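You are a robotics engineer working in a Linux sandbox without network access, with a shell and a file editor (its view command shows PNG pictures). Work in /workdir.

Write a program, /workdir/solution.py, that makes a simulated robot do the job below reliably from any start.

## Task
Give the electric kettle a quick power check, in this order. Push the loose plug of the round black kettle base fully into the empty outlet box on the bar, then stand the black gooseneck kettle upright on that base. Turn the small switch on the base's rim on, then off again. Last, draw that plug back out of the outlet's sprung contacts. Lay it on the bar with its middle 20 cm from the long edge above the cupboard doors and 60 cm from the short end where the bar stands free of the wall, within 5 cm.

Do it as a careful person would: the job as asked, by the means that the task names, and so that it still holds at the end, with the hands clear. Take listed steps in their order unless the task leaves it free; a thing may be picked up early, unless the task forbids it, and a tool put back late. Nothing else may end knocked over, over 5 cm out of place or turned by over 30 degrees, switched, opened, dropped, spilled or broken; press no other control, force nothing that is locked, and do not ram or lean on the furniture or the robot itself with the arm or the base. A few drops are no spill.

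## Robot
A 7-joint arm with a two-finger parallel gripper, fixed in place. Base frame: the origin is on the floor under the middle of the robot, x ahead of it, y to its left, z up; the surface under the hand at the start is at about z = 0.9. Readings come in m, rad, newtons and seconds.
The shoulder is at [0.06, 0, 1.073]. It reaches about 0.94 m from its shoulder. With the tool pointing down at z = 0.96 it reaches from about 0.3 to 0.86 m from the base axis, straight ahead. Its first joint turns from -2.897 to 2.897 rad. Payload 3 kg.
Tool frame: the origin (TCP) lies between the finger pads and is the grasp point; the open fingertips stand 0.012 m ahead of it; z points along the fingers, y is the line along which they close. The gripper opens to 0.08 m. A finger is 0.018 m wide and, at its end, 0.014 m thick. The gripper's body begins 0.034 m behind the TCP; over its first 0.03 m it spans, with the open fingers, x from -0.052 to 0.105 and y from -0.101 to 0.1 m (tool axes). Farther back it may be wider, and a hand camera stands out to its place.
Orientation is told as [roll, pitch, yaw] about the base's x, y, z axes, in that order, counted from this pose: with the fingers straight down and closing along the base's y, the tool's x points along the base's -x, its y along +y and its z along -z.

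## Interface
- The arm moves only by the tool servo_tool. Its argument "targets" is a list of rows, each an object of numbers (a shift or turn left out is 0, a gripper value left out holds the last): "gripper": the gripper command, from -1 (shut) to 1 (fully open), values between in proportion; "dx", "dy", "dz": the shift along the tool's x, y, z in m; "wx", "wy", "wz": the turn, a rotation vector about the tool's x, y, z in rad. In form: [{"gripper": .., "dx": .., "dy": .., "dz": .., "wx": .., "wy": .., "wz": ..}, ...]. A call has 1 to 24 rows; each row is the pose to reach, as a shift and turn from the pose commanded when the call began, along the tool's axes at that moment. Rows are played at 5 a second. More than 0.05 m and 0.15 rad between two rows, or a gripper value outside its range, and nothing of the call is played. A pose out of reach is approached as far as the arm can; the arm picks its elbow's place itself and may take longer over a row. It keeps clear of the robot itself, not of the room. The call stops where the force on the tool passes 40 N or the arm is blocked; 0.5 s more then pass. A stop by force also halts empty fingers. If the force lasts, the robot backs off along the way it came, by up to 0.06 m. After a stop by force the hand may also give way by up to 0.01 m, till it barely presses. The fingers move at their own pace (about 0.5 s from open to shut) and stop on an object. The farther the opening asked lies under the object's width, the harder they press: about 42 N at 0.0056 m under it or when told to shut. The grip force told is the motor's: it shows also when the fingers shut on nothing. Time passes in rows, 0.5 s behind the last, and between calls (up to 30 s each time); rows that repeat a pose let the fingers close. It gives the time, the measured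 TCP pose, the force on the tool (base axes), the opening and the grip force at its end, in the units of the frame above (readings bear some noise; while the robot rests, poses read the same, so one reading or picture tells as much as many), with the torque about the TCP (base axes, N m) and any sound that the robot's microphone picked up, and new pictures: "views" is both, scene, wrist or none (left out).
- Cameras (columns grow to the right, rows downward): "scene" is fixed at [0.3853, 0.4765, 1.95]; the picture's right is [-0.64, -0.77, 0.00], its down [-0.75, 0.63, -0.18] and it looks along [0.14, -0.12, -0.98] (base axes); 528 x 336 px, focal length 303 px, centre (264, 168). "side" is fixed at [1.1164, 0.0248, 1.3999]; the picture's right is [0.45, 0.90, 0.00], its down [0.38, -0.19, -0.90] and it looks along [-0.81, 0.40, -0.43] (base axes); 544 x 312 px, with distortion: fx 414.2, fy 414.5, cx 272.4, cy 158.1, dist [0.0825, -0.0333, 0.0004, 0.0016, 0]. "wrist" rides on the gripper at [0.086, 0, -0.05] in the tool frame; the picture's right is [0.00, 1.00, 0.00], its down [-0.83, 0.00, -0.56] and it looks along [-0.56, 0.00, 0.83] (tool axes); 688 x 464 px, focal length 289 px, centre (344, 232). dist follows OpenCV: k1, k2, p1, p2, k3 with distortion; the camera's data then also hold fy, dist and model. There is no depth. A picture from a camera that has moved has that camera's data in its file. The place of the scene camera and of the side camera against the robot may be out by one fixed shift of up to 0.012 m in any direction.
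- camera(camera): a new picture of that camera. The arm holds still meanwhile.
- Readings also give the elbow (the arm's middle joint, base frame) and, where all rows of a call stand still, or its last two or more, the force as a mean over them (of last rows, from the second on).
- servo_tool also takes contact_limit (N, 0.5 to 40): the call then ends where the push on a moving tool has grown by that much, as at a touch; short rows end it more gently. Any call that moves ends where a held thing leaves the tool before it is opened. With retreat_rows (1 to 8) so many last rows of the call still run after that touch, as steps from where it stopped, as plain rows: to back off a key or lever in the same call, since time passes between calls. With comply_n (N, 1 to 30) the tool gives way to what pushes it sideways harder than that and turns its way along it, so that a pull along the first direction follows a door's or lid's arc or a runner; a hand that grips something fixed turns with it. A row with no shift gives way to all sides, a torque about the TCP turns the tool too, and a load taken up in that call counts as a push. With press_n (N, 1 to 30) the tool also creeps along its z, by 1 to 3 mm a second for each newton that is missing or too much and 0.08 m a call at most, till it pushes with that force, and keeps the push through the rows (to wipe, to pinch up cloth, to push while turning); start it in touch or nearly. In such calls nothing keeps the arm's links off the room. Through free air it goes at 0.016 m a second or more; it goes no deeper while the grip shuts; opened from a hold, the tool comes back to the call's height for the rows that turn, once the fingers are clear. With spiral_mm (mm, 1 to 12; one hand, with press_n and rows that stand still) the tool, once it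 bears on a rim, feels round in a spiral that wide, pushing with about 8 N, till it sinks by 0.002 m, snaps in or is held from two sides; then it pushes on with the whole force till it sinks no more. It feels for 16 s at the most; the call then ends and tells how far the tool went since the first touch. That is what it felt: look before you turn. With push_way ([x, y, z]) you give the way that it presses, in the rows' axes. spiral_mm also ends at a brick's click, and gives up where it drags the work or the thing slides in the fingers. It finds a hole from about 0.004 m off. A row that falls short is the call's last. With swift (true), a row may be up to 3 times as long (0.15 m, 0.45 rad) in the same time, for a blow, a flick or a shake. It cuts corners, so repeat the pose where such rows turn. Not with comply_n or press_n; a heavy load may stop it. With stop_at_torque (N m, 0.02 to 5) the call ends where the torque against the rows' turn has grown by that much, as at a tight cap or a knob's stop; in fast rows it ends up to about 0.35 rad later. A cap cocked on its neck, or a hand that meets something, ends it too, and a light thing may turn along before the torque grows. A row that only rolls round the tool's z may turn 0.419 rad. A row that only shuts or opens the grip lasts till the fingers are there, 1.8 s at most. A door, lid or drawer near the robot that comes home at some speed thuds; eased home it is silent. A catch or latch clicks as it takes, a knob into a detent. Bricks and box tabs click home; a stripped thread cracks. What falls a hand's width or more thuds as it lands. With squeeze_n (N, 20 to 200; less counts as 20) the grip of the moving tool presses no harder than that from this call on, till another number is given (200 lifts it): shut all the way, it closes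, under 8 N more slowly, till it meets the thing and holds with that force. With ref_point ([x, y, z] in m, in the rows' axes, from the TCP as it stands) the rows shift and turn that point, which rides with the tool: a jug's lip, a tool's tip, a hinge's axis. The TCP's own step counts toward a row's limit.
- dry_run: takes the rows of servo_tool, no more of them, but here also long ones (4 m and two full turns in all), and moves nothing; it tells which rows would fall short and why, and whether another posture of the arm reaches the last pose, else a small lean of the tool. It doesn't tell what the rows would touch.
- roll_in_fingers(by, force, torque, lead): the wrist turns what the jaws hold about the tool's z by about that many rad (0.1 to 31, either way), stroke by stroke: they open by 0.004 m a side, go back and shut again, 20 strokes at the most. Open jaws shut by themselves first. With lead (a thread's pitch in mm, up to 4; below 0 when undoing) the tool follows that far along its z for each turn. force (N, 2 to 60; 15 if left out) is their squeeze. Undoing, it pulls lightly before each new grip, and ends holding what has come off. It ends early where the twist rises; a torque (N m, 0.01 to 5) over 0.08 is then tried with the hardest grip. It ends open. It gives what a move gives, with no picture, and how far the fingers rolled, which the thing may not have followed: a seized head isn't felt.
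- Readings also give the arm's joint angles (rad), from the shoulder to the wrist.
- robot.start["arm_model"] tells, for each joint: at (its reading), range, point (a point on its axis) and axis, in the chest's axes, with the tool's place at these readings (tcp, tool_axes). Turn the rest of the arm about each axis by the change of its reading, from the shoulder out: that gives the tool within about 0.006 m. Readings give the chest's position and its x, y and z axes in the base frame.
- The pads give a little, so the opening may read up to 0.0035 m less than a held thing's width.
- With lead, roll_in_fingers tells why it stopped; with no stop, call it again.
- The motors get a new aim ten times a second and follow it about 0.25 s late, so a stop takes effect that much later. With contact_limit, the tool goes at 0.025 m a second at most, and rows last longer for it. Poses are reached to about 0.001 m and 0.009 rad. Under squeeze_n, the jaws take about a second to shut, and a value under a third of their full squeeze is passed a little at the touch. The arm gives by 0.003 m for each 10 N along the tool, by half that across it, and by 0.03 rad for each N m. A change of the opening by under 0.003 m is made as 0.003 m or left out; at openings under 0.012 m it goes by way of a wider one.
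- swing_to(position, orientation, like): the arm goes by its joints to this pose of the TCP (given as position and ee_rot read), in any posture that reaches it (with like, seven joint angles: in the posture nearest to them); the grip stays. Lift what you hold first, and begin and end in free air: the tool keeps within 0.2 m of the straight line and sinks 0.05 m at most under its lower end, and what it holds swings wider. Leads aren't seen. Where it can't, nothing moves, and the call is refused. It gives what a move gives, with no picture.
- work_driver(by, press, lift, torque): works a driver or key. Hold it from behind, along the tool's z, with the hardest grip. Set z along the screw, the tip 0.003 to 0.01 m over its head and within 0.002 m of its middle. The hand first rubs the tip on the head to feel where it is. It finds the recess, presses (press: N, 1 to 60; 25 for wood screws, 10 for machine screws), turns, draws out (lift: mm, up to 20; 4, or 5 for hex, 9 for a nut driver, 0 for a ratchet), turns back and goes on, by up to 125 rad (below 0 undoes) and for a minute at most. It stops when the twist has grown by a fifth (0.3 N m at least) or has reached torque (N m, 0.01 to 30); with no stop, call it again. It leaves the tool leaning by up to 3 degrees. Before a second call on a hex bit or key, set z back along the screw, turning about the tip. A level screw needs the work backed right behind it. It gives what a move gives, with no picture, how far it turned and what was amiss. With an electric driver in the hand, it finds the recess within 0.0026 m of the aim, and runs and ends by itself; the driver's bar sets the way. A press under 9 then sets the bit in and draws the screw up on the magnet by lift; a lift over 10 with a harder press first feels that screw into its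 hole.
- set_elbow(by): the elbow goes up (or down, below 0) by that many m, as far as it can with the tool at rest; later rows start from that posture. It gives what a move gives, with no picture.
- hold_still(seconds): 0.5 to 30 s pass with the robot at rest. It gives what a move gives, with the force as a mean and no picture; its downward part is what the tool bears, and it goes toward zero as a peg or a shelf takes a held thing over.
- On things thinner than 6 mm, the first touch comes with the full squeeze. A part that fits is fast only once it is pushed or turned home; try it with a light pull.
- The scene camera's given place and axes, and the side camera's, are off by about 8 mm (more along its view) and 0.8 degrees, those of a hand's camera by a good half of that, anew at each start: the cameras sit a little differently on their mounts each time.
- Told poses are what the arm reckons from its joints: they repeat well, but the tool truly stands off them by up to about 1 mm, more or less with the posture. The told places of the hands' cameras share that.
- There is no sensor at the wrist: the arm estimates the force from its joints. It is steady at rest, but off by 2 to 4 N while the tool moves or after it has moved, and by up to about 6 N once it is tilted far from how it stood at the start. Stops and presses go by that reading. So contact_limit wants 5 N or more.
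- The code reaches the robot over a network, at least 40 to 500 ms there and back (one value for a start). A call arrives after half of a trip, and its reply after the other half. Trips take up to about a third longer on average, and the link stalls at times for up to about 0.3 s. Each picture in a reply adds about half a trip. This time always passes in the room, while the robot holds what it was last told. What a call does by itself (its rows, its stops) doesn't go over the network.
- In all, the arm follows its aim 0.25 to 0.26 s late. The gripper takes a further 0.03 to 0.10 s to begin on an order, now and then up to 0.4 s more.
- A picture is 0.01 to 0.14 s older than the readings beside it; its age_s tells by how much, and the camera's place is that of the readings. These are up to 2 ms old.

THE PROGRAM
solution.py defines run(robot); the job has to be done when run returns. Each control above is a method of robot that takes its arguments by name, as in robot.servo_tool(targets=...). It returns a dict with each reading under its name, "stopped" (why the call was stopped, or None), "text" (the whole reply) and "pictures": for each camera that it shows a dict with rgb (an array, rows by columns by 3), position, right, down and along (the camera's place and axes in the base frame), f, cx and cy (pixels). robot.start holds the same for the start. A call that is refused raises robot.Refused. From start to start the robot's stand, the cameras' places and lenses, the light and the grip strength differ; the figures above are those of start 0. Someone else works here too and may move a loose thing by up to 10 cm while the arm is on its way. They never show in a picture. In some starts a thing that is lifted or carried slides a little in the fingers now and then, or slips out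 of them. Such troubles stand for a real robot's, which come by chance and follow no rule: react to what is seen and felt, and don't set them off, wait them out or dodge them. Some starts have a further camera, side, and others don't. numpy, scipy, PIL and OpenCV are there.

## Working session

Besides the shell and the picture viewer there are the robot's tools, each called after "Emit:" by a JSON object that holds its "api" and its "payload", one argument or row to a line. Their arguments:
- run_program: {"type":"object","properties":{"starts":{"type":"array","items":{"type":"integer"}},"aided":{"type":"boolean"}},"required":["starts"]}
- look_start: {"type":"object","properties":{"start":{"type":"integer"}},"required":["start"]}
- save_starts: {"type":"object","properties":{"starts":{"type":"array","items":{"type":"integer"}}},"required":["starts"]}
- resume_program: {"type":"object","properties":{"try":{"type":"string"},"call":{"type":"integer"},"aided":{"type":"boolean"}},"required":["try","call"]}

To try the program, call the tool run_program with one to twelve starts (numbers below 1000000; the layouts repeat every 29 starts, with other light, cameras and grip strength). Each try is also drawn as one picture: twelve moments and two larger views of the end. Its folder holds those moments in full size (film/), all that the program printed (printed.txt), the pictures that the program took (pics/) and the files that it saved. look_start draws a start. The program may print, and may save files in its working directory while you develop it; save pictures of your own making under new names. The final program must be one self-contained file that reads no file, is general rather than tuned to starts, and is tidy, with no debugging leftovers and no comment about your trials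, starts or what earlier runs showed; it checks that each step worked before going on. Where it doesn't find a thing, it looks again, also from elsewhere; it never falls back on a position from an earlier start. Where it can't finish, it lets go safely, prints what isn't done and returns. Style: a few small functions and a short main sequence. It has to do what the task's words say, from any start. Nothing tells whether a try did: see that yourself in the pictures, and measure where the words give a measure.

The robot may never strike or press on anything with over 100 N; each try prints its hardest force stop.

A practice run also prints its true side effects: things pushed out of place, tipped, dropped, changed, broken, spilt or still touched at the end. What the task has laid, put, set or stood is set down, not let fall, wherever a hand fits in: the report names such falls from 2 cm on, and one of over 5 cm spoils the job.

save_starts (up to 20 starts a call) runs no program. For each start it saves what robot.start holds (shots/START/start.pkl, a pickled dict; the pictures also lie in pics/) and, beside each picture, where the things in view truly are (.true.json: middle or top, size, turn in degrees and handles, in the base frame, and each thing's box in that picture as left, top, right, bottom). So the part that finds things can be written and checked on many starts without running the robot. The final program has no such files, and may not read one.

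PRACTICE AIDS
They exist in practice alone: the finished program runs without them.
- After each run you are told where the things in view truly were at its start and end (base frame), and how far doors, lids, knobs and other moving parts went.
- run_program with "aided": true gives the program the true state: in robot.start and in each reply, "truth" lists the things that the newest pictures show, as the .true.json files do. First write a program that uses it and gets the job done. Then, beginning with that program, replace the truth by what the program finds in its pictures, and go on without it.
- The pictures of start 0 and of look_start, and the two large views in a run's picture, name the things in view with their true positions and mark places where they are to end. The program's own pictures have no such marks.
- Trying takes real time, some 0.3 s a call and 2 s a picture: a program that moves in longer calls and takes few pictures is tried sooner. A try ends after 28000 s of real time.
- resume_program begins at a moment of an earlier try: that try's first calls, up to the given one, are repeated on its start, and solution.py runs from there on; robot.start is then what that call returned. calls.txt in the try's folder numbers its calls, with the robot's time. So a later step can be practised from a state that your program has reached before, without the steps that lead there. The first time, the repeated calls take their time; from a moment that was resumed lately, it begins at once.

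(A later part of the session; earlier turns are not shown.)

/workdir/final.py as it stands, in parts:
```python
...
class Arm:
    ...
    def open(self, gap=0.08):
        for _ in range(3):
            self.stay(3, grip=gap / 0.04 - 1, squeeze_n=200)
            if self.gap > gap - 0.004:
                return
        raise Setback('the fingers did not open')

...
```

```bash
cd /workdir; sed -n '14,62p' runs/018_start12/log.txt | cut -c1-420
```

```text
13 25.7 survey:589/look_at:448/try_move:415 [0.7367, 0.3364, 1.0794] [0.0, 0.004, 0.098] F [1.0, -0.2, 0.4] 0.0799 [] q [0.69, 0.8, -0.44, 0.91, 0.31, 1.49, 0.25] 
14 26.5 survey:589/look_at:450/view:441 [0.7368, 0.3366, 1.0802] [0.0, 0.002, 0.098] F [0.5, -0.1, 0.0] 0.0799 [] q [0.69, 0.8, -0.44, 0.91, 0.31, 1.49, 0.25] {'kettle base plug': ([0.65, 0.28, 0.921], 180.0, 1, None), 'gooseneck kettle': ([0.47, 0.707, 0.975], 90.0, 0, None), "kettle's base": ([0.485, 0.425, 0.918], 90.0, None, None), 'kettle switch': ([0.377, 0.425, 0.925], None, None, -0.0)}
15 28.7 survey:589/look_at:448/try_move:415 [0.7092, 0.3689, 1.0602] [0.003, -0.35, -0.499] F [1.3, -1.1, -1.1] 0.0799 [] q [1.1, 0.66, -0.72, 1.38, 0.14, 1.04, 0.98] 
16 29.6 survey:589/look_at:450/view:441 [0.7092, 0.3688, 1.0603] [0.003, -0.35, -0.499] F [1.3, -1.0, -1.1] 0.0799 [] q [1.1, 0.66, -0.72, 1.38, 0.14, 1.04, 0.97] {'kettle base plug': ([0.65, 0.28, 0.921], 180.0, 1, None), 'gooseneck kettle': ([0.47, 0.707, 0.975], 90.0, 0, None), "kettle's base": ([0.485, 0.425, 0.918], 90.0, None, None), 'kettle switch': ([0.377, 0.425, 0.925], None, None, -0.0)}
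17 38.8 plug_in:599/take_plug:509/locate:477 [0.5322, 0.2799, 1.1605] [0.002, -0.045, 0.005] F [0.5, 1.5, -2.2] 0.0799 [] q [1.24, -0.09, -0.68, 1.92, -0.08, 1.25, 0.59] 
18 39.6 plug_in:599/take_plug:509/locate:477 [0.5323, 0.28, 1.1604] [0.0, -0.045, 0.004] F [0.4, 1.7, -2.3] 0.0799 [] q [1.24, -0.09, -0.68, 1.92, -0.08, 1.25, 0.59] {'kettle base plug': ([0.65, 0.28, 0.921], 180.0, 1, None), 'gooseneck kettle': ([0.47, 0.707, 0.975], 90.0, 0, None), "kettle's base": ([0.485, 0.425, 0.918], 90.0, None, None), 'kettle switch': ([0.377, 0.425, 0.925], None, None, -0.0)}
19 42.0 plug_in:599/take_plug:509/locate:477 [0.5683, 0.1967, 1.1599] [-0.004, -0.047, 0.81] F [-0.6, -0.2, -1.5] 0.0799 [] q [1.26, -0.13, -0.86, 1.94, -0.09, 1.24, -0.38] 
20 42.9 plug_in:599/take_plug:509/locate:477 [0.5684, 0.1967, 1.1599] [-0.003, -0.047, 0.808] F [-0.5, -0.2, -1.4] 0.0799 [] q [1.26, -0.13, -0.86, 1.94, -0.09, 1.24, -0.37] {'kettle base plug': ([0.65, 0.28, 0.921], 180.0, 1, None), 'gooseneck kettle': ([0.47, 0.707, 0.975], 90.0, 0, None), "kettle's base": ([0.485, 0.425, 0.918], 90.0, None, None), 'kettle switch': ([0.377, 0.425, 0.925], None, None, -0.0)}
21 45.9 plug_in:599/take_plug:511/open:435 [0.5684, 0.1967, 1.1599] [-0.003, -0.047, 0.808] F [-0.6, -0.1, -1.5] 0.0639 [] q [1.26, -0.13, -0.86, 1.94, -0.09, 1.24, -0.37] 
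22 47.0 plug_in:599/take_plug:512/move:420 [0.5681, 0.1962, 1.1603] [-0.002, 0.002, 0.736] F [-0.9, 1.5, 0.6] 0.0639 [] q [1.26, -0.09, -0.86, 1.9, -0.07, 1.3, -0.32] 
23 49.5 plug_in:599/take_plug:513/approach:486 [0.6498, 0.2422, 1.0056] [-0.003, -0.515, 1.573] F [-0.5, -1.6, -1.2] 0.0639 [] q [0.96, 0.37, -0.75, 1.9, 0.92, 1.03, -1.83] 
24 50.5 plug_in:599/take_plug:513/approach:487 [0.6498, 0.2422, 1.0055] [-0.003, -0.515, 1.571] F [-0.3, -1.8, -1.2] 0.0639 [] q [0.96, 0.37, -0.75, 1.9, 0.92, 1.03, -1.83] {'kettle base plug': ([0.65, 0.28, 0.921], 180.0, 1, None), 'gooseneck kettle': ([0.47, 0.707, 0.975], 90.0, 0, None), "kettle's base": ([0.485, 0.425, 0.918], 90.0, None, None), 'kettle switch': ([0.377, 0.425, 0.925], None, None, -0.0)}
25 54.8 plug_in:599/take_plug:513/approach:490 [0.6498, 0.2811, 0.9368] [0.007, -0.52, 1.568] F [0.3, -1.2, 0.2] 0.0639 [] q [0.95, 0.52, -0.67, 1.88, 1.06, 0.96, -1.89] 
26 55.6 plug_in:599/take_plug:513/approach:491 [0.6499, 0.281, 0.937] [0.005, -0.52, 1.567] F [0.3, -1.2, 0.3] 0.0639 [] q [0.95, 0.52, -0.67, 1.88, 1.06, 0.96, -1.89] {'kettle base plug': ([0.65, 0.28, 0.921], 180.0, 1, None), 'gooseneck kettle': ([0.47, 0.707, 0.975], 90.0, 0, None), "kettle's base": ([0.485, 0.425, 0.918], 90.0, None, None), 'kettle switch': ([0.377, 0.425, 0.925], None, None, -0.0)}
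27 57.4 plug_in:599/take_plug:514/shut:431 [0.6499, 0.281, 0.9369] [0.007, -0.52, 1.567] F [0.0, -1.4, 0.7] 0.036 [] q [0.95, 0.52, -0.67, 1.88, 1.06, 0.96, -1.89] 
28 58.8 plug_in:599/take_plug:516/move:420 [0.6497, 0.2806, 0.9619] [0.007, -0.518, 1.567] F [-0.9, 1.5, -4.2] 0.036 [] q [0.96, 0.48, -0.68, 1.88, 1.01, 0.98, -1.85] 
29 61.3 plug_in:601/carry_plug:523/move:420 [0.6736, 0.3106, 0.9753] [0.0, -0.003, 2.349] F [-0.5, -0.9, -1.4] 0.036 [] q [1.05, 0.64, -0.73, 1.57, 0.47, 1.11, -2.15] 
30 64.3 plug_in:601/carry_plug:524/move:420 [0.6961, 0.3415, 0.9669] [-0.016, 1.047, 3.131] F [0.7, -1.7, -2.8] 0.036 ['the forearm leant on something, up to 38 N', 'stops so far: 1', 'stopped in row 11: the arm was blocked; the commanded pose is now the measured one'] q [1.49, 0.94, -1.07, 2.04, 0.08, -0.24, -2.23] 
31 65.6 let_go:466/try_move:415 [0.6973, 0.3419, 0.968] [-0.044, 1.052, 3.105] F [1.5, -0.2, -1.4] 0.036 ['the forearm leant on something, up to 45 N', 'hardest press of base, trunk or arm so far: 44 N', 'stops so far: 2', 'stopped in row 3: the arm was blocked (forearm on something outside); the commanded pose is now the measured o'] q [1.48, 0.94, -1.07, 2.04, 0.08, -0.24, -2.22] 
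32 67.1 let_go:467/open:435/stay:406 [0.6973, 0.342, 0.9683] [-0.047, 1.055, 3.101] F [1.9, -0.2, -1.0] 0.0598 ['the forearm leant on something, up to 11 N', 'hardest press of base, trunk or arm so far: 44 N', 'stops so far: 2'] q [1.48, 0.94, -1.07, 2.04, 0.08, -0.24, -2.22] 
33 68.4 let_go:468/withdraw:455/move:420 [0.6356, 0.3415, 1.002] [-0.044, 1.053, 3.105] F [1.3, 1.2, -2.5] 0.0598 ['the forearm leant on something, up to 11 N', 'hardest press of base, trunk or arm so far: 44 N', 'stops so far: 2'] q [1.74, 0.86, -1.23, 2.24, 0.09, -0.23, -2.23] 
34 70.2 let_go:468/withdraw:458/move:420 [0.617, 0.3318, 1.2002] [-0.021, 0.794, 3.126] F [1.6, 0.5, -2.9] 0.0598 ['hardest press of base, trunk or arm so far: 44 N', 'stops so far: 2'] q [2.2, 0.4, -1.73, 2.06, -0.03, 0.45, -2.51] 
35 71.7 let_go:468/withdraw:459/open:435 [0.617, 0.3319, 1.2001] [-0.021, 0.794, 3.126] F [1.5, 0.5, -2.8] 0.0799 ['hardest press of base, trunk or arm so far: 44 N', 'stops so far: 2'] q [2.2, 0.4, -1.73, 2.06, -0.03, 0.45, -2.51] 
36 76.0 let_go:468/withdraw:460/swing:426 [0.5287, 0.2842, 1.1996] [-0.002, 0.002, 0.492] F [1.5, -1.6, -1.7] 0.0799 ['hardest press of base, trunk or arm so far: 44 N', 'stops so far: 2'] q [0.62, -0.04, -0.08, 1.79, -0.0, 1.4, 0.06] 
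37 77.7 plug_in:599/take_plug:509/locate:477 [0.5315, 0.2796, 1.1602] [0.0, -0.047, 0.006] F [0.2, 0.0, 0.5] 0.0799 ['hardest press of base, trunk or arm so far: 44 N', 'stops so far: 2'] q [0.6, -0.07, -0.06, 1.93, -0.03, 1.24, 0.55] 
38 78.6 plug_in:599/take_plug:509/locate:477 [0.5315, 0.2797, 1.1603] [0.0, -0.047, 0.006] F [0.2, -0.2, 0.5] 0.0799 ['hardest press of base, trunk or arm so far: 44 N', 'stops so far: 2'] q [0.6, -0.07, -0.06, 1.93, -0.03, 1.24, 0.55] {'kettle base plug': ([0.717, 0.307, 0.919], -130.0, 27, None), 'gooseneck kettle': ([0.47, 0.707, 0.975], 90.0, 0, None), "kettle's base": ([0.487, 0.426, 0.918], 91.0, None, None), '
39 80.9 plug_in:599/take_plug:509/locate:477 [0.568, 0.1942, 1.1605] [-0.004, -0.056, 0.815] F [-0.1, 2.6, -0.7] 0.0799 ['hardest press of base, trunk or arm so far: 44 N', 'stops so far: 2'] q [0.54, -0.09, -0.17, 1.96, 0.0, 1.23, -0.45] 
40 81.8 plug_in:599/take_plug:509/locate:477 [0.5679, 0.1944, 1.1605] [-0.004, -0.056, 0.813] F [-0.2, 2.5, -0.6] 0.0799 ['hardest press of base, trunk or arm so far: 44 N', 'stops so far: 2'] q [0.54, -0.09, -0.17, 1.96, 0.0, 1.23, -0.45] {'kettle base plug': ([0.717, 0.307, 0.919], -130.0, 27, None), 'gooseneck kettle': ([0.47, 0.707, 0.975], 90.0, 0, None), "kettle's base": ([0.487, 0.426, 0.918], 91.0, None, None
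41 85.5 plug_in:599/take_plug:511/open:435 [0.5679, 0.1944, 1.1605] [-0.004, -0.056, 0.813] F [-0.1, 2.5, -0.6] 0.0639 ['hardest press of base, trunk or arm so far: 44 N', 'stops so far: 2'] q [0.54, -0.09, -0.17, 1.96, 0.0, 1.23, -0.45] 
42 86.6 plug_in:599/take_plug:512/move:420 [0.5684, 0.1945, 1.1605] [0.007, 0.005, 0.732] F [0.0, 1.1, -1.1] 0.0639 ['hardest press of base, trunk or arm so far: 44 N', 'stops so far: 2'] q [0.54, -0.05, -0.17, 1.9, -0.0, 1.3, -0.36] 
43 90.2 plug_in:599/take_plug:513/approach:486 [0.7209, 0.3079, 1.0111] [0.045, -0.098, 2.454] F [-1.5, 0.0, 0.1] 0.0639 ['hardest press of base, trunk or arm so far: 44 N', 'stops so far: 2'] q [0.39, 0.7, 0.04, 1.17, 0.04, 1.35, -2.04] 
44 91.1 plug_in:599/take_plug:513/approach:487 [0.7208, 0.3079, 1.0113] [0.043, -0.097, 2.452] F [-1.5, 0.1, 0.2] 0.0639 ['hardest press of base, trunk or arm so far: 44 N', 'stops so far: 2'] q [0.39, 0.7, 0.04, 1.17, 0.04, 1.35, -2.04] {'kettle base plug': ([0.717, 0.307, 0.919], -130.0, 27, None), 'gooseneck kettle': ([0.47, 0.707, 0.975], 90.0, 0, None), "kettle's base": ([0.487, 0.426, 0.918], 91.0, None, None),
45 93.7 plug_in:599/take_plug:513/approach:490 [0.7171, 0.3094, 0.9784] [0.019, -0.088, 2.449] F [-1.7, -1.3, -1.9] 0.0639 ['hardest press of base, trunk or arm so far: 44 N', 'stops so far: 2', 'stopped in row 9: the force on the tool changed by as much as was asked; the commanded pose now lies on the ro'] q [0.39, 0.69, 0.04, 1.29, 0.04, 1.22, -2.04] 
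46 95.0 let_go:467/open:435/stay:406 [0.7171, 0.3093, 0.9785] [0.019, -0.088, 2.449] F [-0.9, -1.3, -2.2] 0.0598 ['hardest press of base, trunk or arm so far: 44 N', 'stops so far: 2'] q [0.39, 0.69, 0.04, 1.29, 0.04, 1.22, -2.04] 
47 96.3 let_go:468/withdraw:455/move:420 [0.7224, 0.3071, 1.0491] [0.021, -0.086, 2.449] F [0.4, 0.0, -1.0] 0.0598 ['hardest press of base, trunk or arm so far: 44 N', 'stops so far: 2'] q [0.38, 0.67, 0.05, 1.13, 0.04, 1.39, -2.03] 
48 98.1 let_go:468/withdraw:458/move:420 [0.6446, 0.2743, 1.1998] [0.016, -0.057, 2.447] F [0.5, -2.2, -0.3] 0.0598 ['hardest press of base, trunk or arm so far: 44 N', 'stops so far: 2'] q [0.37, 0.32, 0.07, 1.3, 0.02, 1.56, -2.01] 
49 99.4 let_go:468/withdraw:459/open:435 [0.6447, 0.2744, 1.1994] [0.016, -0.057, 2.447] F [1.4, -1.8, -0.3] 0.0799 ['hardest press of base, trunk or arm so far: 44 N', 'stops so far: 2'] q [0.37, 0.32, 0.07, 1.3, 0.02, 1.56, -2.01] 
50 103.0 let_go:468/withdraw:460/swing:426 [0.5522, 0.2347, 1.2002] [0.004, 0.0, 0.403] F [1.0, -0.4, -1.5] 0.0799 ['hardest press of base, trunk or arm so far: 44 N', 'stops so far: 2'] q [0.44, -0.06, 0.0, 1.8, 0.0, 1.4, 0.04] 
51 104.7 plug_in:599/take_plug:509/locate:477 [0.549, 0.3081, 1.1589] [-0.007, -0.171, 0.007] F [1.0, 0.2, -1.6] 0.0799 ['hardest press of base, trunk or arm so far: 44 N', 'stops so far: 2'] q [0.49, -0.04, 0.1, 1.92, -0.11, 1.12, 0.62] 
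52 105.6 plug_in:599/take_plug:509/locate:477 [0.549, 0.3079, 1.1591] [-0.007, -0.171, 0.008] F [0.9, 0.3, -1.6] 0.0799 ['hardest press of base, trunk or arm so far: 44 N', 'stops so far: 2'] q [0.49, -0.04, 0.1, 1.92, -0.11, 1.12, 0.62] {'kettle base plug': ([0.717, 0.307, 0.919], -130.0, 27, None), 'gooseneck kettle': ([0.47, 0.707, 0.975], 90.0, 0, None), "kettle's base": ([0.487, 0.426, 0.918], 91.0, None, None),
53 108.0 plug_in:599/take_plug:509/locate:477 [0.6007, 0.1906, 1.1601] [-0.001, -0.175, 0.81] F [0.4, 1.3, -1.4] 0.0799 ['hardest press of base, trunk or arm so far: 44 N', 'stops so far: 2'] q [0.39, -0.06, -0.07, 1.95, 0.09, 1.1, -0.52] 
54 108.9 plug_in:599/take_plug:509/locate:477 [0.6006, 0.1907, 1.16] [-0.002, -0.175, 0.808] F [0.3, 1.4, -1.3] 0.0799 ['hardest press of base, trunk or arm so far: 44 N', 'stops so far: 2'] q [0.39, -0.06, -0.07, 1.95, 0.09, 1.1, -0.52] {'kettle base plug': ([0.717, 0.307, 0.919], -130.0, 27, None), 'gooseneck kettle': ([0.47, 0.707, 0.975], 90.0, 0, None), "kettle's base": ([0.487, 0.426, 0.918], 91.0, None, None),
55 112.8 plug_in:599/take_plug:511/open:435 [0.6006, 0.1907, 1.16] [-0.002, -0.175, 0.808] F [0.4, 1.4, -1.4] 0.0639 ['hardest press of base, trunk or arm so far: 44 N', 'stops so far: 2'] q [0.39, -0.06, -0.07, 1.95, 0.09, 1.1, -0.52] 
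56 114.1 plug_in:599/take_plug:512/move:420 [0.6008, 0.1901, 1.16] [0.002, 0.002, 0.71] F [1.0, -0.2, -0.2] 0.0639 ['hardest press of base, trunk or arm so far: 44 N', 'stops so far: 2'] q [0.39, 0.04, -0.06, 1.79, 0.0, 1.31, -0.38] 
57 117.8 plug_in:599/take_plug:513/approach:486 [0.7159, 0.311, 1.0129] [0.033, -0.064, 2.442] F [-0.2, -0.1, -0.5] 0.0639 ['hardest press of base, trunk or arm so far: 44 N', 'stops so far: 2'] q [0.32, 0.67, 0.16, 1.24, -0.06, 1.3, -1.97] 
58 118.7 plug_in:599/take_plug:513/approach:487 [0.7159, 0.311, 1.0132] [0.032, -0.064, 2.44] F [-0.3, -0.1, -0.4] 0.0639 ['hardest press of base, trunk or arm so far: 44 N', 'stops so far: 2'] q [0.32, 0.67, 0.16, 1.24, -0.06, 1.3, -1.97] {'kettle base plug': ([0.717, 0.307, 0.919], -130.0, 27, None), 'gooseneck kettle': ([0.47, 0.707, 0.975], 90.0, 0, None), "kettle's base": ([0.487, 0.426, 0.918], 91.0, None, None
59 121.5 plug_in:599/take_plug:513/approach:490 [0.7144, 0.3114, 0.9775] [0.014, -0.065, 2.44] F [0.0, -0.2, -1.4] 0.0639 ['hardest press of base, trunk or arm so far: 44 N', 'stops so far: 2', 'stopped in row 10: the force on the tool changed by as much as was asked; the commanded pose now lies on the r'] q [0.31, 0.68, 0.17, 1.32, -0.06, 1.19, -1.97] 
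60 122.8 let_go:467/open:435/stay:406 [0.714, 0.3107, 0.9781] [0.014, -0.065, 2.44] F [0.9, 0.3, -1.9] 0.0598 ['hardest press of base, trunk or arm so far: 44 N', 'stops so far: 2'] q [0.31, 0.67, 0.17, 1.33, -0.06, 1.19, -1.97] 
61 124.1 let_go:468/withdraw:455/move:420 [0.7179, 0.3092, 1.0471] [0.018, -0.064, 2.44] F [-0.5, -0.1, 0.0] 0.0598 ['hardest press of base, trunk or arm so far: 44 N', 'stops so far: 2'] q [0.31, 0.65, 0.18, 1.18, -0.06, 1.36, -1.98] 
```

View /workdir/runs/018_start12/film.png

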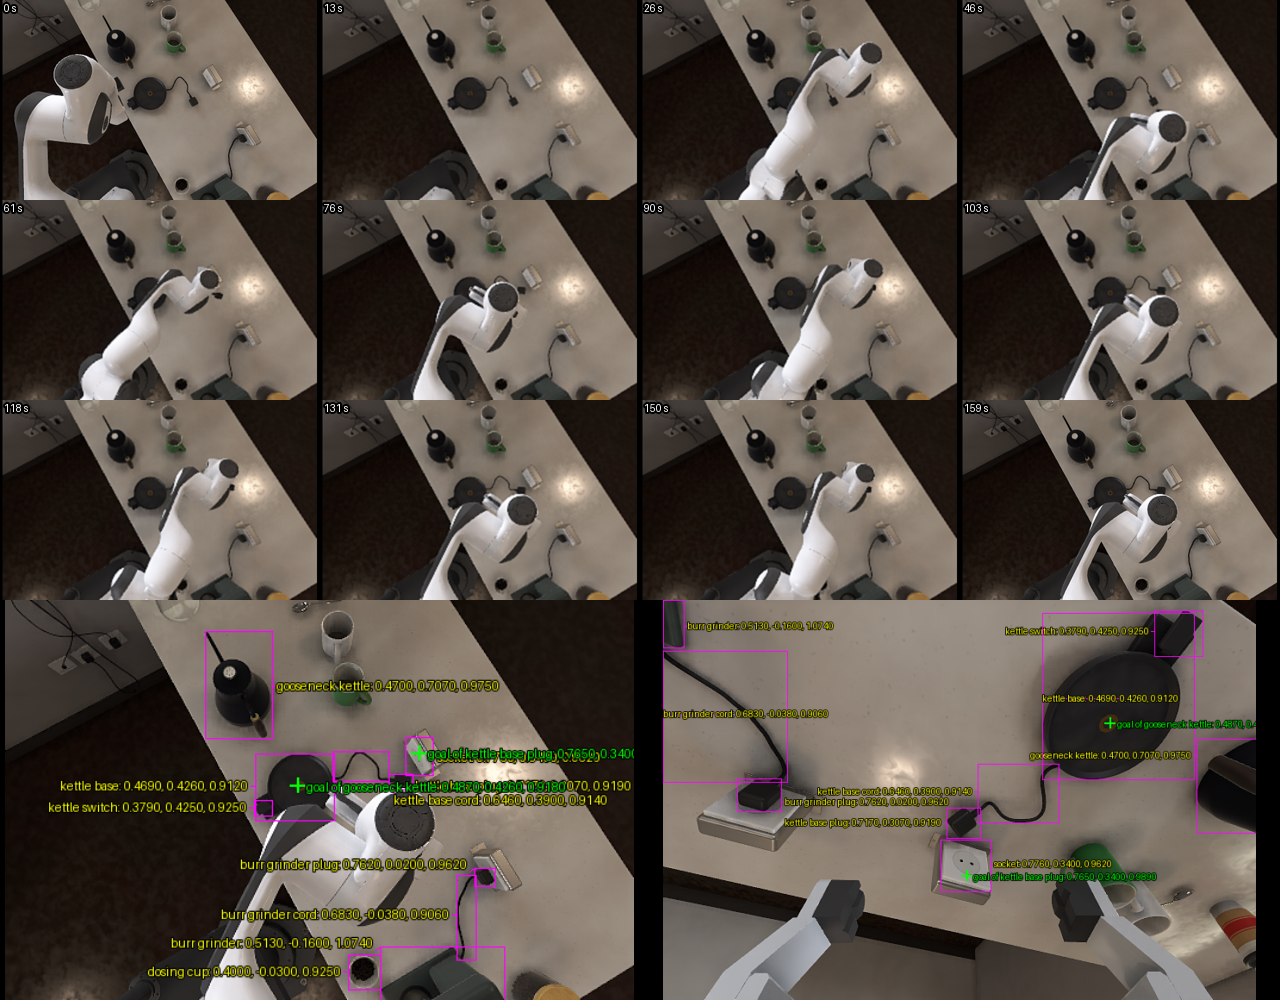

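```bash
cd /workdir; cat > show_dev.py <<'EOF'
import sys,re
run=sys.argv[1]; a=int(sys.argv[2]) if len(sys.argv)>2 else 0; b=int(sys.argv[3]) if len(sys.argv)>3 else 999
n=0
for l in open(f'/workdir/runs/{run}/log.txt'):
    if l[0]!=' ': n=int(l.split()[0])
    if not a<=n<=b: continue
    l=re.sub(r":\d+","",l.rstrip())
    l=re.sub(r"'hardest[^']*',? ?|'stops so far[^']*',? ?","",l)
    l=l.replace("kettle base plug","P").replace("gooseneck kettle","K").replace("kettle's base","B").replace("kettle switch","S").replace(", None","").replace("the force on the tool changed by as much as was asked","TOUCH")
    l=re.sub(r"; the commanded[^']*","",l).replace("[] ","").replace(", ",",").replace("'","").replace('"','')
    if '-t' not in sys.argv: l=re.sub(r"\{.*","",l)
    print(l)
EOF
python3 show_dev.py 018_start13 17 200 | grep -v "locate"
```

```text
21 47.9 plug_in/take_plug/open [0.5339,0.2471,1.16] [0.0,-0.008,0.902] F [-0.1,1.2,1.0] 0.0639 q [0.75,-0.09,-0.26,1.95,-0.02,1.28,-0.4]
22 49.0 plug_in/take_plug/move [0.5338,0.247,1.1602] [0.0,-0.003,0.832] F [-2.0,2.8,-0.3] 0.0639 q [0.75,-0.09,-0.26,1.94,-0.02,1.28,-0.34]
23 51.2 plug_in/take_plug/approach [0.6016,0.2904,1.0056] [0.012,-0.522,1.576] F [-3.6,0.9,-1.1] 0.0639 q [0.72,0.22,-0.34,2.04,0.77,0.86,-1.69]
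24 52.1 plug_in/take_plug/approach [0.6014,0.2905,1.0058] [0.012,-0.522,1.576] F [-3.6,0.9,-1.0] 0.0639 q [0.72,0.22,-0.34,2.04,0.77,0.86,-1.69] 
25 56.4 plug_in/take_plug/approach [0.5995,0.3306,0.9366] [0.005,-0.515,1.571] F [-2.0,1.4,1.6] 0.0639 q [0.72,0.36,-0.26,2.01,0.89,0.73,-1.75]
26 57.2 plug_in/take_plug/approach [0.5995,0.3306,0.9367] [0.005,-0.515,1.571] F [-2.0,1.5,1.6] 0.0639 q [0.72,0.36,-0.26,2.01,0.89,0.73,-1.75] 
27 59.0 plug_in/take_plug/shut [0.5995,0.3304,0.9358] [0.005,-0.515,1.569] F [-1.9,0.4,0.8] 0.036 q [0.72,0.36,-0.26,2.01,0.89,0.73,-1.75]
28 60.4 plug_in/take_plug/move [0.5996,0.331,0.9611] [0.007,-0.513,1.571] F [-2.5,0.0,-1.0] 0.036 q [0.73,0.32,-0.27,2.01,0.84,0.76,-1.7]
29 62.9 plug_in/carry_plug/move [0.6233,0.3604,0.9763] [0.0,0.003,2.351] F [0.8,1.8,-1.1] 0.036 q [0.87,0.48,-0.34,1.68,0.18,1.01,-1.89]
30 66.0 plug_in/carry_plug/move [0.6453,0.3913,0.9618] [-0.005,1.046,-3.14] F [-1.6,1.6,-2.5] 0.036 q [1.64,0.94,-1.26,1.97,-1.0,-0.11,-1.14]
31 67.0 plug_in/<genexpr>/insert [0.6456,0.3908,0.9616] [0.003,1.049,-3.133] F [-1.1,1.9,-2.6] 0.036 q [1.64,0.95,-1.26,1.97,-1.0,-0.11,-1.14] 
   in_hand plug [0.6 0.  0.4] [ 0.2  1.1 -0.1] 1.0
32 69.5 plug_in/<genexpr>/insert [0.6695,0.3899,0.9618] [-0.005,1.063,3.141] F [-3.0,3.4,-1.9] 0.036 q [1.57,0.97,-1.23,1.9,-0.99,-0.11,-1.14]
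33 70.3 plug_in/<genexpr>/insert [0.6694,0.39,0.9619] [-0.005,1.063,3.14] F [-2.9,3.2,-2.0] 0.036 q [1.57,0.97,-1.23,1.9,-0.99,-0.11,-1.14] 
   in_hand plug [ 0.9 -2.6 -0.4] [ 0.6  0.1 -0. ] 0.86
34 72.3 plug_in/<genexpr>/insert [0.6727,0.3924,0.9628] [-0.007,1.047,-3.138] F [-2.9,3.5,-3.4] 0.036 q [1.53,0.93,-1.19,1.89,-1.0,-0.09,-1.18]
35 74.2 plug_in/<genexpr>/insert [0.679,0.3939,0.9629] [-0.007,1.047,-3.138] F [-3.5,1.9,-4.2] 0.036 [stopped in row 6: TOUCH] q [1.51,0.93,-1.17,1.86,-1.0,-0.08,-1.19]
36 79.5 plug_in/<genexpr>/insert [0.6985,0.3901,0.9624] [0.003,1.044,3.14] F [-5.4,0.1,2.6] 0.036 [the tool went since the first touch: [0.0191,-0.004,-0.0005],heard: snap,stopped in row 3: it sank and bears again,or is held from two sides] q [1.42,0.91,-1.1,1.8,-1.0,-0.04,-1.23]
37 81.4 plug_in/open/stay [0.6985,0.3901,0.9624] [0.002,1.042,3.14] F [-2.1,2.6,0.9] 0.06 q [1.42,0.9,-1.09,1.81,-1.0,-0.04,-1.23]
38 82.5 plug_in/move/try_move [0.6732,0.3906,0.977] [0.002,1.042,3.14] F [-0.7,4.0,-3.5] 0.06 q [1.52,0.86,-1.16,1.89,-1.02,-0.03,-1.22]
39 83.3 plug_in/view/stay [0.6732,0.3904,0.9769] [0.002,1.042,3.14] F [-0.7,3.9,-3.6] 0.06 q [1.52,0.86,-1.15,1.89,-1.02,-0.03,-1.22] 
40 84.7 plug_in/withdraw/move [0.6131,0.3912,1.0118] [0.002,1.042,3.14] F [-2.4,3.5,-1.6] 0.06 q [1.76,0.72,-1.3,2.07,-1.09,0.03,-1.2]
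41 86.5 plug_in/withdraw/move [0.59,0.3762,1.2009] [-0.003,0.782,3.138] F [-3.4,3.1,-2.3] 0.06 q [1.78,-0.03,-1.08,1.96,-0.81,0.71,-1.95]
42 88.0 plug_in/withdraw/open [0.59,0.376,1.201] [-0.004,0.782,3.136] F [-3.2,3.5,-2.2] 0.0801 q [1.78,-0.03,-1.08,1.96,-0.81,0.71,-1.95]
43 91.6 plug_in/withdraw/swing [0.5057,0.3229,1.1998] [0.0,0.002,0.567] F [-1.8,1.0,0.0] 0.0801 q [0.78,-0.04,-0.14,1.78,-0.0,1.4,0.06]
52 109.0 stand_kettle/swing [0.4215,0.5299,1.1501] [-0.007,1.136,-1.578] F [-2.6,0.6,-2.1] 0.0801 q [0.82,-0.01,0.09,2.12,1.58,0.6,1.24]
53 111.1 stand_kettle/approach/move [0.421,0.5822,1.0115] [0.009,1.393,-1.557] F [-2.2,1.7,0.2] 0.0801 q [0.88,0.33,0.02,2.07,2.19,0.86,0.59]
54 111.9 stand_kettle/approach/view [0.421,0.5821,1.0116] [0.009,1.391,-1.557] F [-2.2,1.7,0.1] 0.0801 q [0.88,0.33,0.02,2.07,2.19,0.86,0.59] 
55 116.4 stand_kettle/approach/move [0.4197,0.6618,0.9989] [0.009,1.4,-1.555] F [-2.3,1.4,-1.4] 0.0801 q [0.94,0.51,0.06,1.81,2.23,0.76,0.6]
56 117.2 stand_kettle/approach/view [0.4198,0.6617,0.999] [0.01,1.4,-1.553] F [-2.3,1.4,-1.5] 0.0801 q [0.94,0.51,0.06,1.81,2.23,0.76,0.6] 
57 119.4 stand_kettle/shut/stay [0.4199,0.6615,0.9991] [0.012,1.396,-1.552] F [-2.8,-0.4,-0.7] 0.0 q [0.94,0.51,0.06,1.81,2.23,0.76,0.6]
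58 121.8 stand_kettle/move/try_move [0.42,0.6611,1.0377] [0.005,1.398,-1.564] F [-3.2,0.4,-13.2] 0.0 q [0.93,0.45,0.07,1.81,2.19,0.71,0.67]
59 123.4 stand_kettle/view/stay [0.4201,0.6615,1.0384] [0.002,1.398,-1.565] F [-3.1,0.1,-13.8] 0.0 q [0.93,0.45,0.07,1.81,2.19,0.71,0.67] 
   in_hand kettle [ 0.1 -2.4 -1.9] [0.  1.3 0.1] 0.75
60 130.8 stand_kettle/set_kettle/move [0.4232,0.3851,1.0383] [-0.002,1.419,-1.695] F [-3.8,2.1,-13.9] 0.0 q [0.66,-0.09,-0.06,2.57,2.08,1.02,0.57]
61 131.8 stand_kettle/set_kettle/move [0.4234,0.3856,1.0394] [-0.003,1.417,-1.695] F [-3.7,3.0,-14.0] 0.0 q [0.66,-0.1,-0.06,2.57,2.08,1.02,0.57]
62 132.7 stand_kettle/set_kettle/view [0.4235,0.3856,1.0393] [-0.004,1.419,-1.696] F [-3.7,3.0,-14.0] 0.0 q [0.66,-0.1,-0.06,2.57,2.08,1.02,0.57] 
   in_hand kettle [ 2.8 -1.7 -2.4] [ 0.4 -0.1  0.1] 0.78
63 135.2 stand_kettle/set_kettle/move [0.4234,0.3843,1.0311] [-0.014,1.398,-1.705] F [-4.0,2.4,-13.4] 0.0 q [0.66,-0.08,-0.06,2.57,2.08,1.01,0.57]
64 136.0 stand_kettle/set_kettle/view [0.4234,0.3844,1.0311] [-0.014,1.398,-1.707] F [-4.0,2.5,-13.5] 0.0 q [0.66,-0.08,-0.06,2.57,2.08,1.01,0.57] 
   in_hand kettle [ 3.  -1.3 -2.5] [ 0.6 -0.1  0.1] 0.8
65 138.4 stand_kettle/set_kettle/move [0.425,0.3848,1.0274] [-0.032,1.391,-1.715] F [-3.1,1.7,-14.1] 0.0 q [0.66,-0.07,-0.06,2.56,2.06,1.01,0.57]
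66 140.7 stand_kettle/set_kettle/try_move [0.4243,0.3849,1.0174] [-0.019,1.419,-1.705] F [-3.6,0.1,-9.3] 0.0 [stopped in row 8: TOUCH] q [0.65,-0.04,-0.06,2.57,2.09,1.06,0.53]
67 143.5 stand_kettle/set_kettle/open [0.4247,0.3846,1.0169] [-0.007,1.395,-1.693] F [-4.4,0.7,1.4] 0.0801 q [0.65,-0.04,-0.06,2.56,2.08,1.03,0.54]
68 144.7 stand_kettle/move/try_move [0.4189,0.3354,1.0254] [-0.009,1.395,-1.695] F [-5.5,2.5,-0.2] 0.0801 q [0.59,-0.15,-0.11,2.66,1.97,1.07,0.57]
69 145.6 stand_kettle/view/stay [0.4189,0.3357,1.0254] [-0.009,1.395,-1.693] F [-5.5,2.5,-0.3] 0.0801 q [0.6,-0.15,-0.11,2.66,1.97,1.07,0.57] 
70 146.9 stand_kettle/withdraw/move [0.4107,0.2673,1.0376] [-0.009,1.395,-1.695] F [-2.5,2.6,-1.7] 0.0801 q [0.5,-0.29,-0.2,2.77,1.77,1.13,0.63]
71 148.8 stand_kettle/withdraw/move [0.4109,0.2667,1.2] [-0.007,1.101,-1.693] F [-2.8,1.2,-1.2] 0.0801 q [0.42,-0.64,-0.03,2.6,1.24,0.95,1.41]
72 150.1 stand_kettle/withdraw/open [0.411,0.2667,1.1996] [-0.007,1.103,-1.693] F [-2.8,1.2,-1.1] 0.0801 q [0.42,-0.64,-0.03,2.6,1.24,0.95,1.41]
73 152.7 stand_kettle/withdraw/swing [0.4104,0.2671,1.2002] [0.002,0.0,0.579] F [-2.4,1.4,-0.7] 0.0801 q [0.63,-0.38,0.02,2.13,0.01,1.39,0.07]
74 154.6 stand_kettle/look_at/try_move [0.3535,0.298,1.1793] [-0.004,-0.175,1.126] F [-1.5,1.1,-1.4] 0.0801 q [0.77,-0.55,0.0,2.38,0.06,1.15,-0.38]
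75 155.4 stand_kettle/look_at/view [0.3535,0.298,1.1794] [-0.004,-0.175,1.124] F [-1.5,1.1,-1.4] 0.0801 q [0.77,-0.55,0.0,2.38,0.06,1.15,-0.38] 
76 158.3 stand_kettle/look_at/try_move [0.242,0.4691,1.1802] [0.0,-0.169,0.026] F [-2.2,0.1,0.4] 0.0801 q [0.64,-0.27,0.56,2.06,-0.01,1.24,1.16]
77 159.1 stand_kettle/look_at/view [0.242,0.469,1.1803] [0.002,-0.169,0.028] F [-2.4,0.0,0.4] 0.0801 q [0.64,-0.27,0.56,2.06,-0.01,1.24,1.16] 
78 161.4 switch_on/shut/stay [0.242,0.469,1.1803] [0.002,-0.169,0.028] F [-2.4,0.0,0.4] 0.0 q [0.64,-0.27,0.56,2.06,-0.01,1.24,1.16]
79 163.2 switch_on/move/try_move [0.2742,0.4769,1.0214] [-0.002,-0.525,-0.016] F [-2.6,2.6,0.2] 0.0 q [0.5,-0.08,0.76,2.34,-0.64,0.81,1.71]
80 165.3 switch_on/move/try_move [0.3192,0.4763,0.9506] [-0.002,-0.525,-0.014] F [-1.5,3.0,-1.4] 0.0 q [0.47,0.14,0.7,2.31,-0.94,0.74,1.89]
81 167.7 switch_on/try_move [0.3185,0.4761,0.9367] [-0.002,-0.525,-0.016] F [-1.1,-0.1,4.9] 0.0 [heard: click] q [0.48,0.18,0.69,2.31,-0.99,0.73,1.94]
82 168.8 switch_on/move/try_move [0.3194,0.4765,0.9555] [0.005,-0.519,-0.018] F [-1.7,4.7,-1.4] 0.0 q [0.46,0.13,0.7,2.31,-0.91,0.73,1.87]
83 170.2 switch_off/open/stay [0.3192,0.4766,0.9555] [0.005,-0.519,-0.018] F [-1.7,4.8,-1.4] 0.0477 q [0.46,0.13,0.7,2.31,-0.92,0.73,1.87]
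84 171.3 switch_off/move/try_move [0.3066,0.4755,0.9507] [0.0,-0.564,-0.014] F [-2.0,2.5,-3.0] 0.0477 q [0.5,0.13,0.7,2.33,-0.98,0.76,1.96]
85 172.8 switch_off/move/try_move [0.3207,0.4766,0.9283] [-0.002,-0.564,-0.014] F [-2.1,1.2,-1.5] 0.0477 q [0.5,0.2,0.67,2.3,-1.07,0.75,2.01]
86 174.8 switch_off/shut/stay [0.3206,0.4765,0.9284] [-0.002,-0.555,-0.014] F [-0.9,2.6,-1.6] 0.0255 q [0.5,0.2,0.67,2.3,-1.06,0.74,1.99]
87 176.4 switch_off/move/try_move [0.3209,0.4764,0.9315] [-0.002,-0.428,-0.014] F [-0.8,3.9,-4.1] 0.0255 q [0.44,0.2,0.7,2.3,-0.87,0.7,1.82]
88 178.1 switch_off/move/try_move [0.322,0.476,0.9348] [-0.002,-0.302,-0.012] F [-1.9,4.4,-5.6] 0.0255 [heard: click] q [0.38,0.2,0.74,2.29,-0.67,0.68,1.63]
89 180.4 switch_off/open/stay [0.322,0.476,0.9343] [-0.002,-0.301,-0.012] F [-1.0,5.5,-0.3] 0.0477 q [0.38,0.2,0.74,2.29,-0.67,0.68,1.63]
90 181.6 switch_off/withdraw/move [0.3004,0.4762,1.0032] [-0.002,-0.301,-0.012] F [-1.1,1.1,0.0] 0.0477 q [0.36,-0.0,0.8,2.29,-0.4,0.78,1.45]
91 183.5 switch_off/withdraw/move [0.3017,0.4753,1.2002] [0.0,-0.209,-0.019] F [-2.2,1.8,0.6] 0.0477 q [0.38,-0.2,0.72,1.94,-0.06,1.26,1.13]
92 184.9 switch_off/withdraw/open [0.3013,0.4752,1.2001] [0.002,-0.209,-0.019] F [-2.3,1.9,0.6] 0.0795 q [0.38,-0.2,0.72,1.94,-0.06,1.26,1.13]
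93 187.2 switch_off/withdraw/swing [0.3001,0.4762,1.1994] [0.0,0.003,1.009] F [-2.3,1.1,-0.6] 0.0795 q [1.0,-0.09,0.1,1.84,0.01,1.39,0.09]
94 191.4 unplug/swing [0.6284,0.3904,1.2226] [0.0,0.258,3.14] F [-3.1,0.5,0.0] 0.0795 q [0.64,0.3,0.0,1.35,-0.16,1.29,-2.47]
95 192.9 unplug/open/stay [0.6283,0.3905,1.2225] [0.0,0.258,3.138] F [-3.1,0.5,-0.1] 0.0597 q [0.64,0.3,0.0,1.35,-0.16,1.29,-2.47]
96 194.6 unplug/move/try_move [0.6734,0.3895,1.0692] [0.002,0.269,-3.136] F [-2.1,2.6,1.0] 0.0597 q [0.63,0.44,-0.04,1.53,-0.16,0.96,-2.48]
97 195.8 unplug/move/try_move [0.6914,0.3903,0.9977] [-0.002,0.26,3.138] F [-1.9,2.7,-2.1] 0.0597 q [0.61,0.56,-0.04,1.53,-0.16,0.84,-2.46]
98 198.1 unplug/move/try_move [0.6993,0.3901,0.9729] [-0.002,0.26,3.138] F [-1.7,2.3,-1.1] 0.0597 q [0.6,0.61,-0.03,1.52,-0.17,0.81,-2.46]
99 199.7 unplug/shut/stay [0.6992,0.3901,0.9729] [0.002,0.258,3.138] F [-1.4,2.7,-1.1] 0.036 q [0.6,0.61,-0.04,1.51,-0.17,0.81,-2.46]
100 202.9 unplug/move/try_move [0.664,0.3902,0.973] [0.0,0.258,3.138] F [-2.3,2.2,0.2] 0.036 [heard: pop] q [0.62,0.52,-0.03,1.66,-0.19,0.76,-2.42]
101 205.2 put_plug_away/lay_plug/carry_plug [0.571,0.3447,0.9759] [0.002,0.0,2.356] F [-2.3,2.1,-1.5] 0.036 q [0.69,0.3,-0.11,1.92,0.04,0.92,-1.79]
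102 207.6 put_plug_away/lay_plug/carry_plug [0.4779,0.3001,0.9575] [-0.007,-0.557,1.578] F [0.2,-0.3,-0.7] 0.036 q [0.59,0.01,-0.03,2.45,0.95,0.58,-1.8]
103 209.6 put_plug_away/lay_plug/try_move [0.4779,0.2999,0.9471] [0.0,-0.566,1.573] F [-1.2,0.3,4.1] 0.036 [stopped in row 6: TOUCH] q [0.59,0.03,-0.03,2.45,1.0,0.57,-1.85]
104 211.1 put_plug_away/lay_plug/open [0.4772,0.3006,0.9463] [-0.002,-0.566,1.573] F [-3.3,0.7,0.7] 0.06 q [0.59,0.03,-0.03,2.45,1.0,0.57,-1.85]
105 212.4 put_plug_away/lay_plug/withdraw [0.4773,0.2632,1.0055] [0.0,-0.562,1.571] F [-2.3,1.4,-0.2] 0.06 q [0.53,-0.14,-0.07,2.49,0.82,0.7,-1.72]
106 214.2 put_plug_away/lay_plug/withdraw [0.4769,0.2633,1.2003] [0.0,-0.401,1.571] F [-3.9,0.7,-0.6] 0.06 q [0.45,-0.33,-0.0,2.16,0.39,1.16,-1.26]
107 215.7 put_plug_away/lay_plug/withdraw [0.477,0.2634,1.2001] [0.0,-0.403,1.573] F [-3.9,0.6,-0.6] 0.0801 q [0.45,-0.33,-0.01,2.16,0.39,1.16,-1.26]
108 218.3 put_plug_away/lay_plug/withdraw [0.4776,0.263,1.2002] [0.0,-0.005,0.504] F [-1.7,2.7,-0.4] 0.0801 q [0.51,-0.22,0.05,1.98,0.01,1.37,0.05]
```

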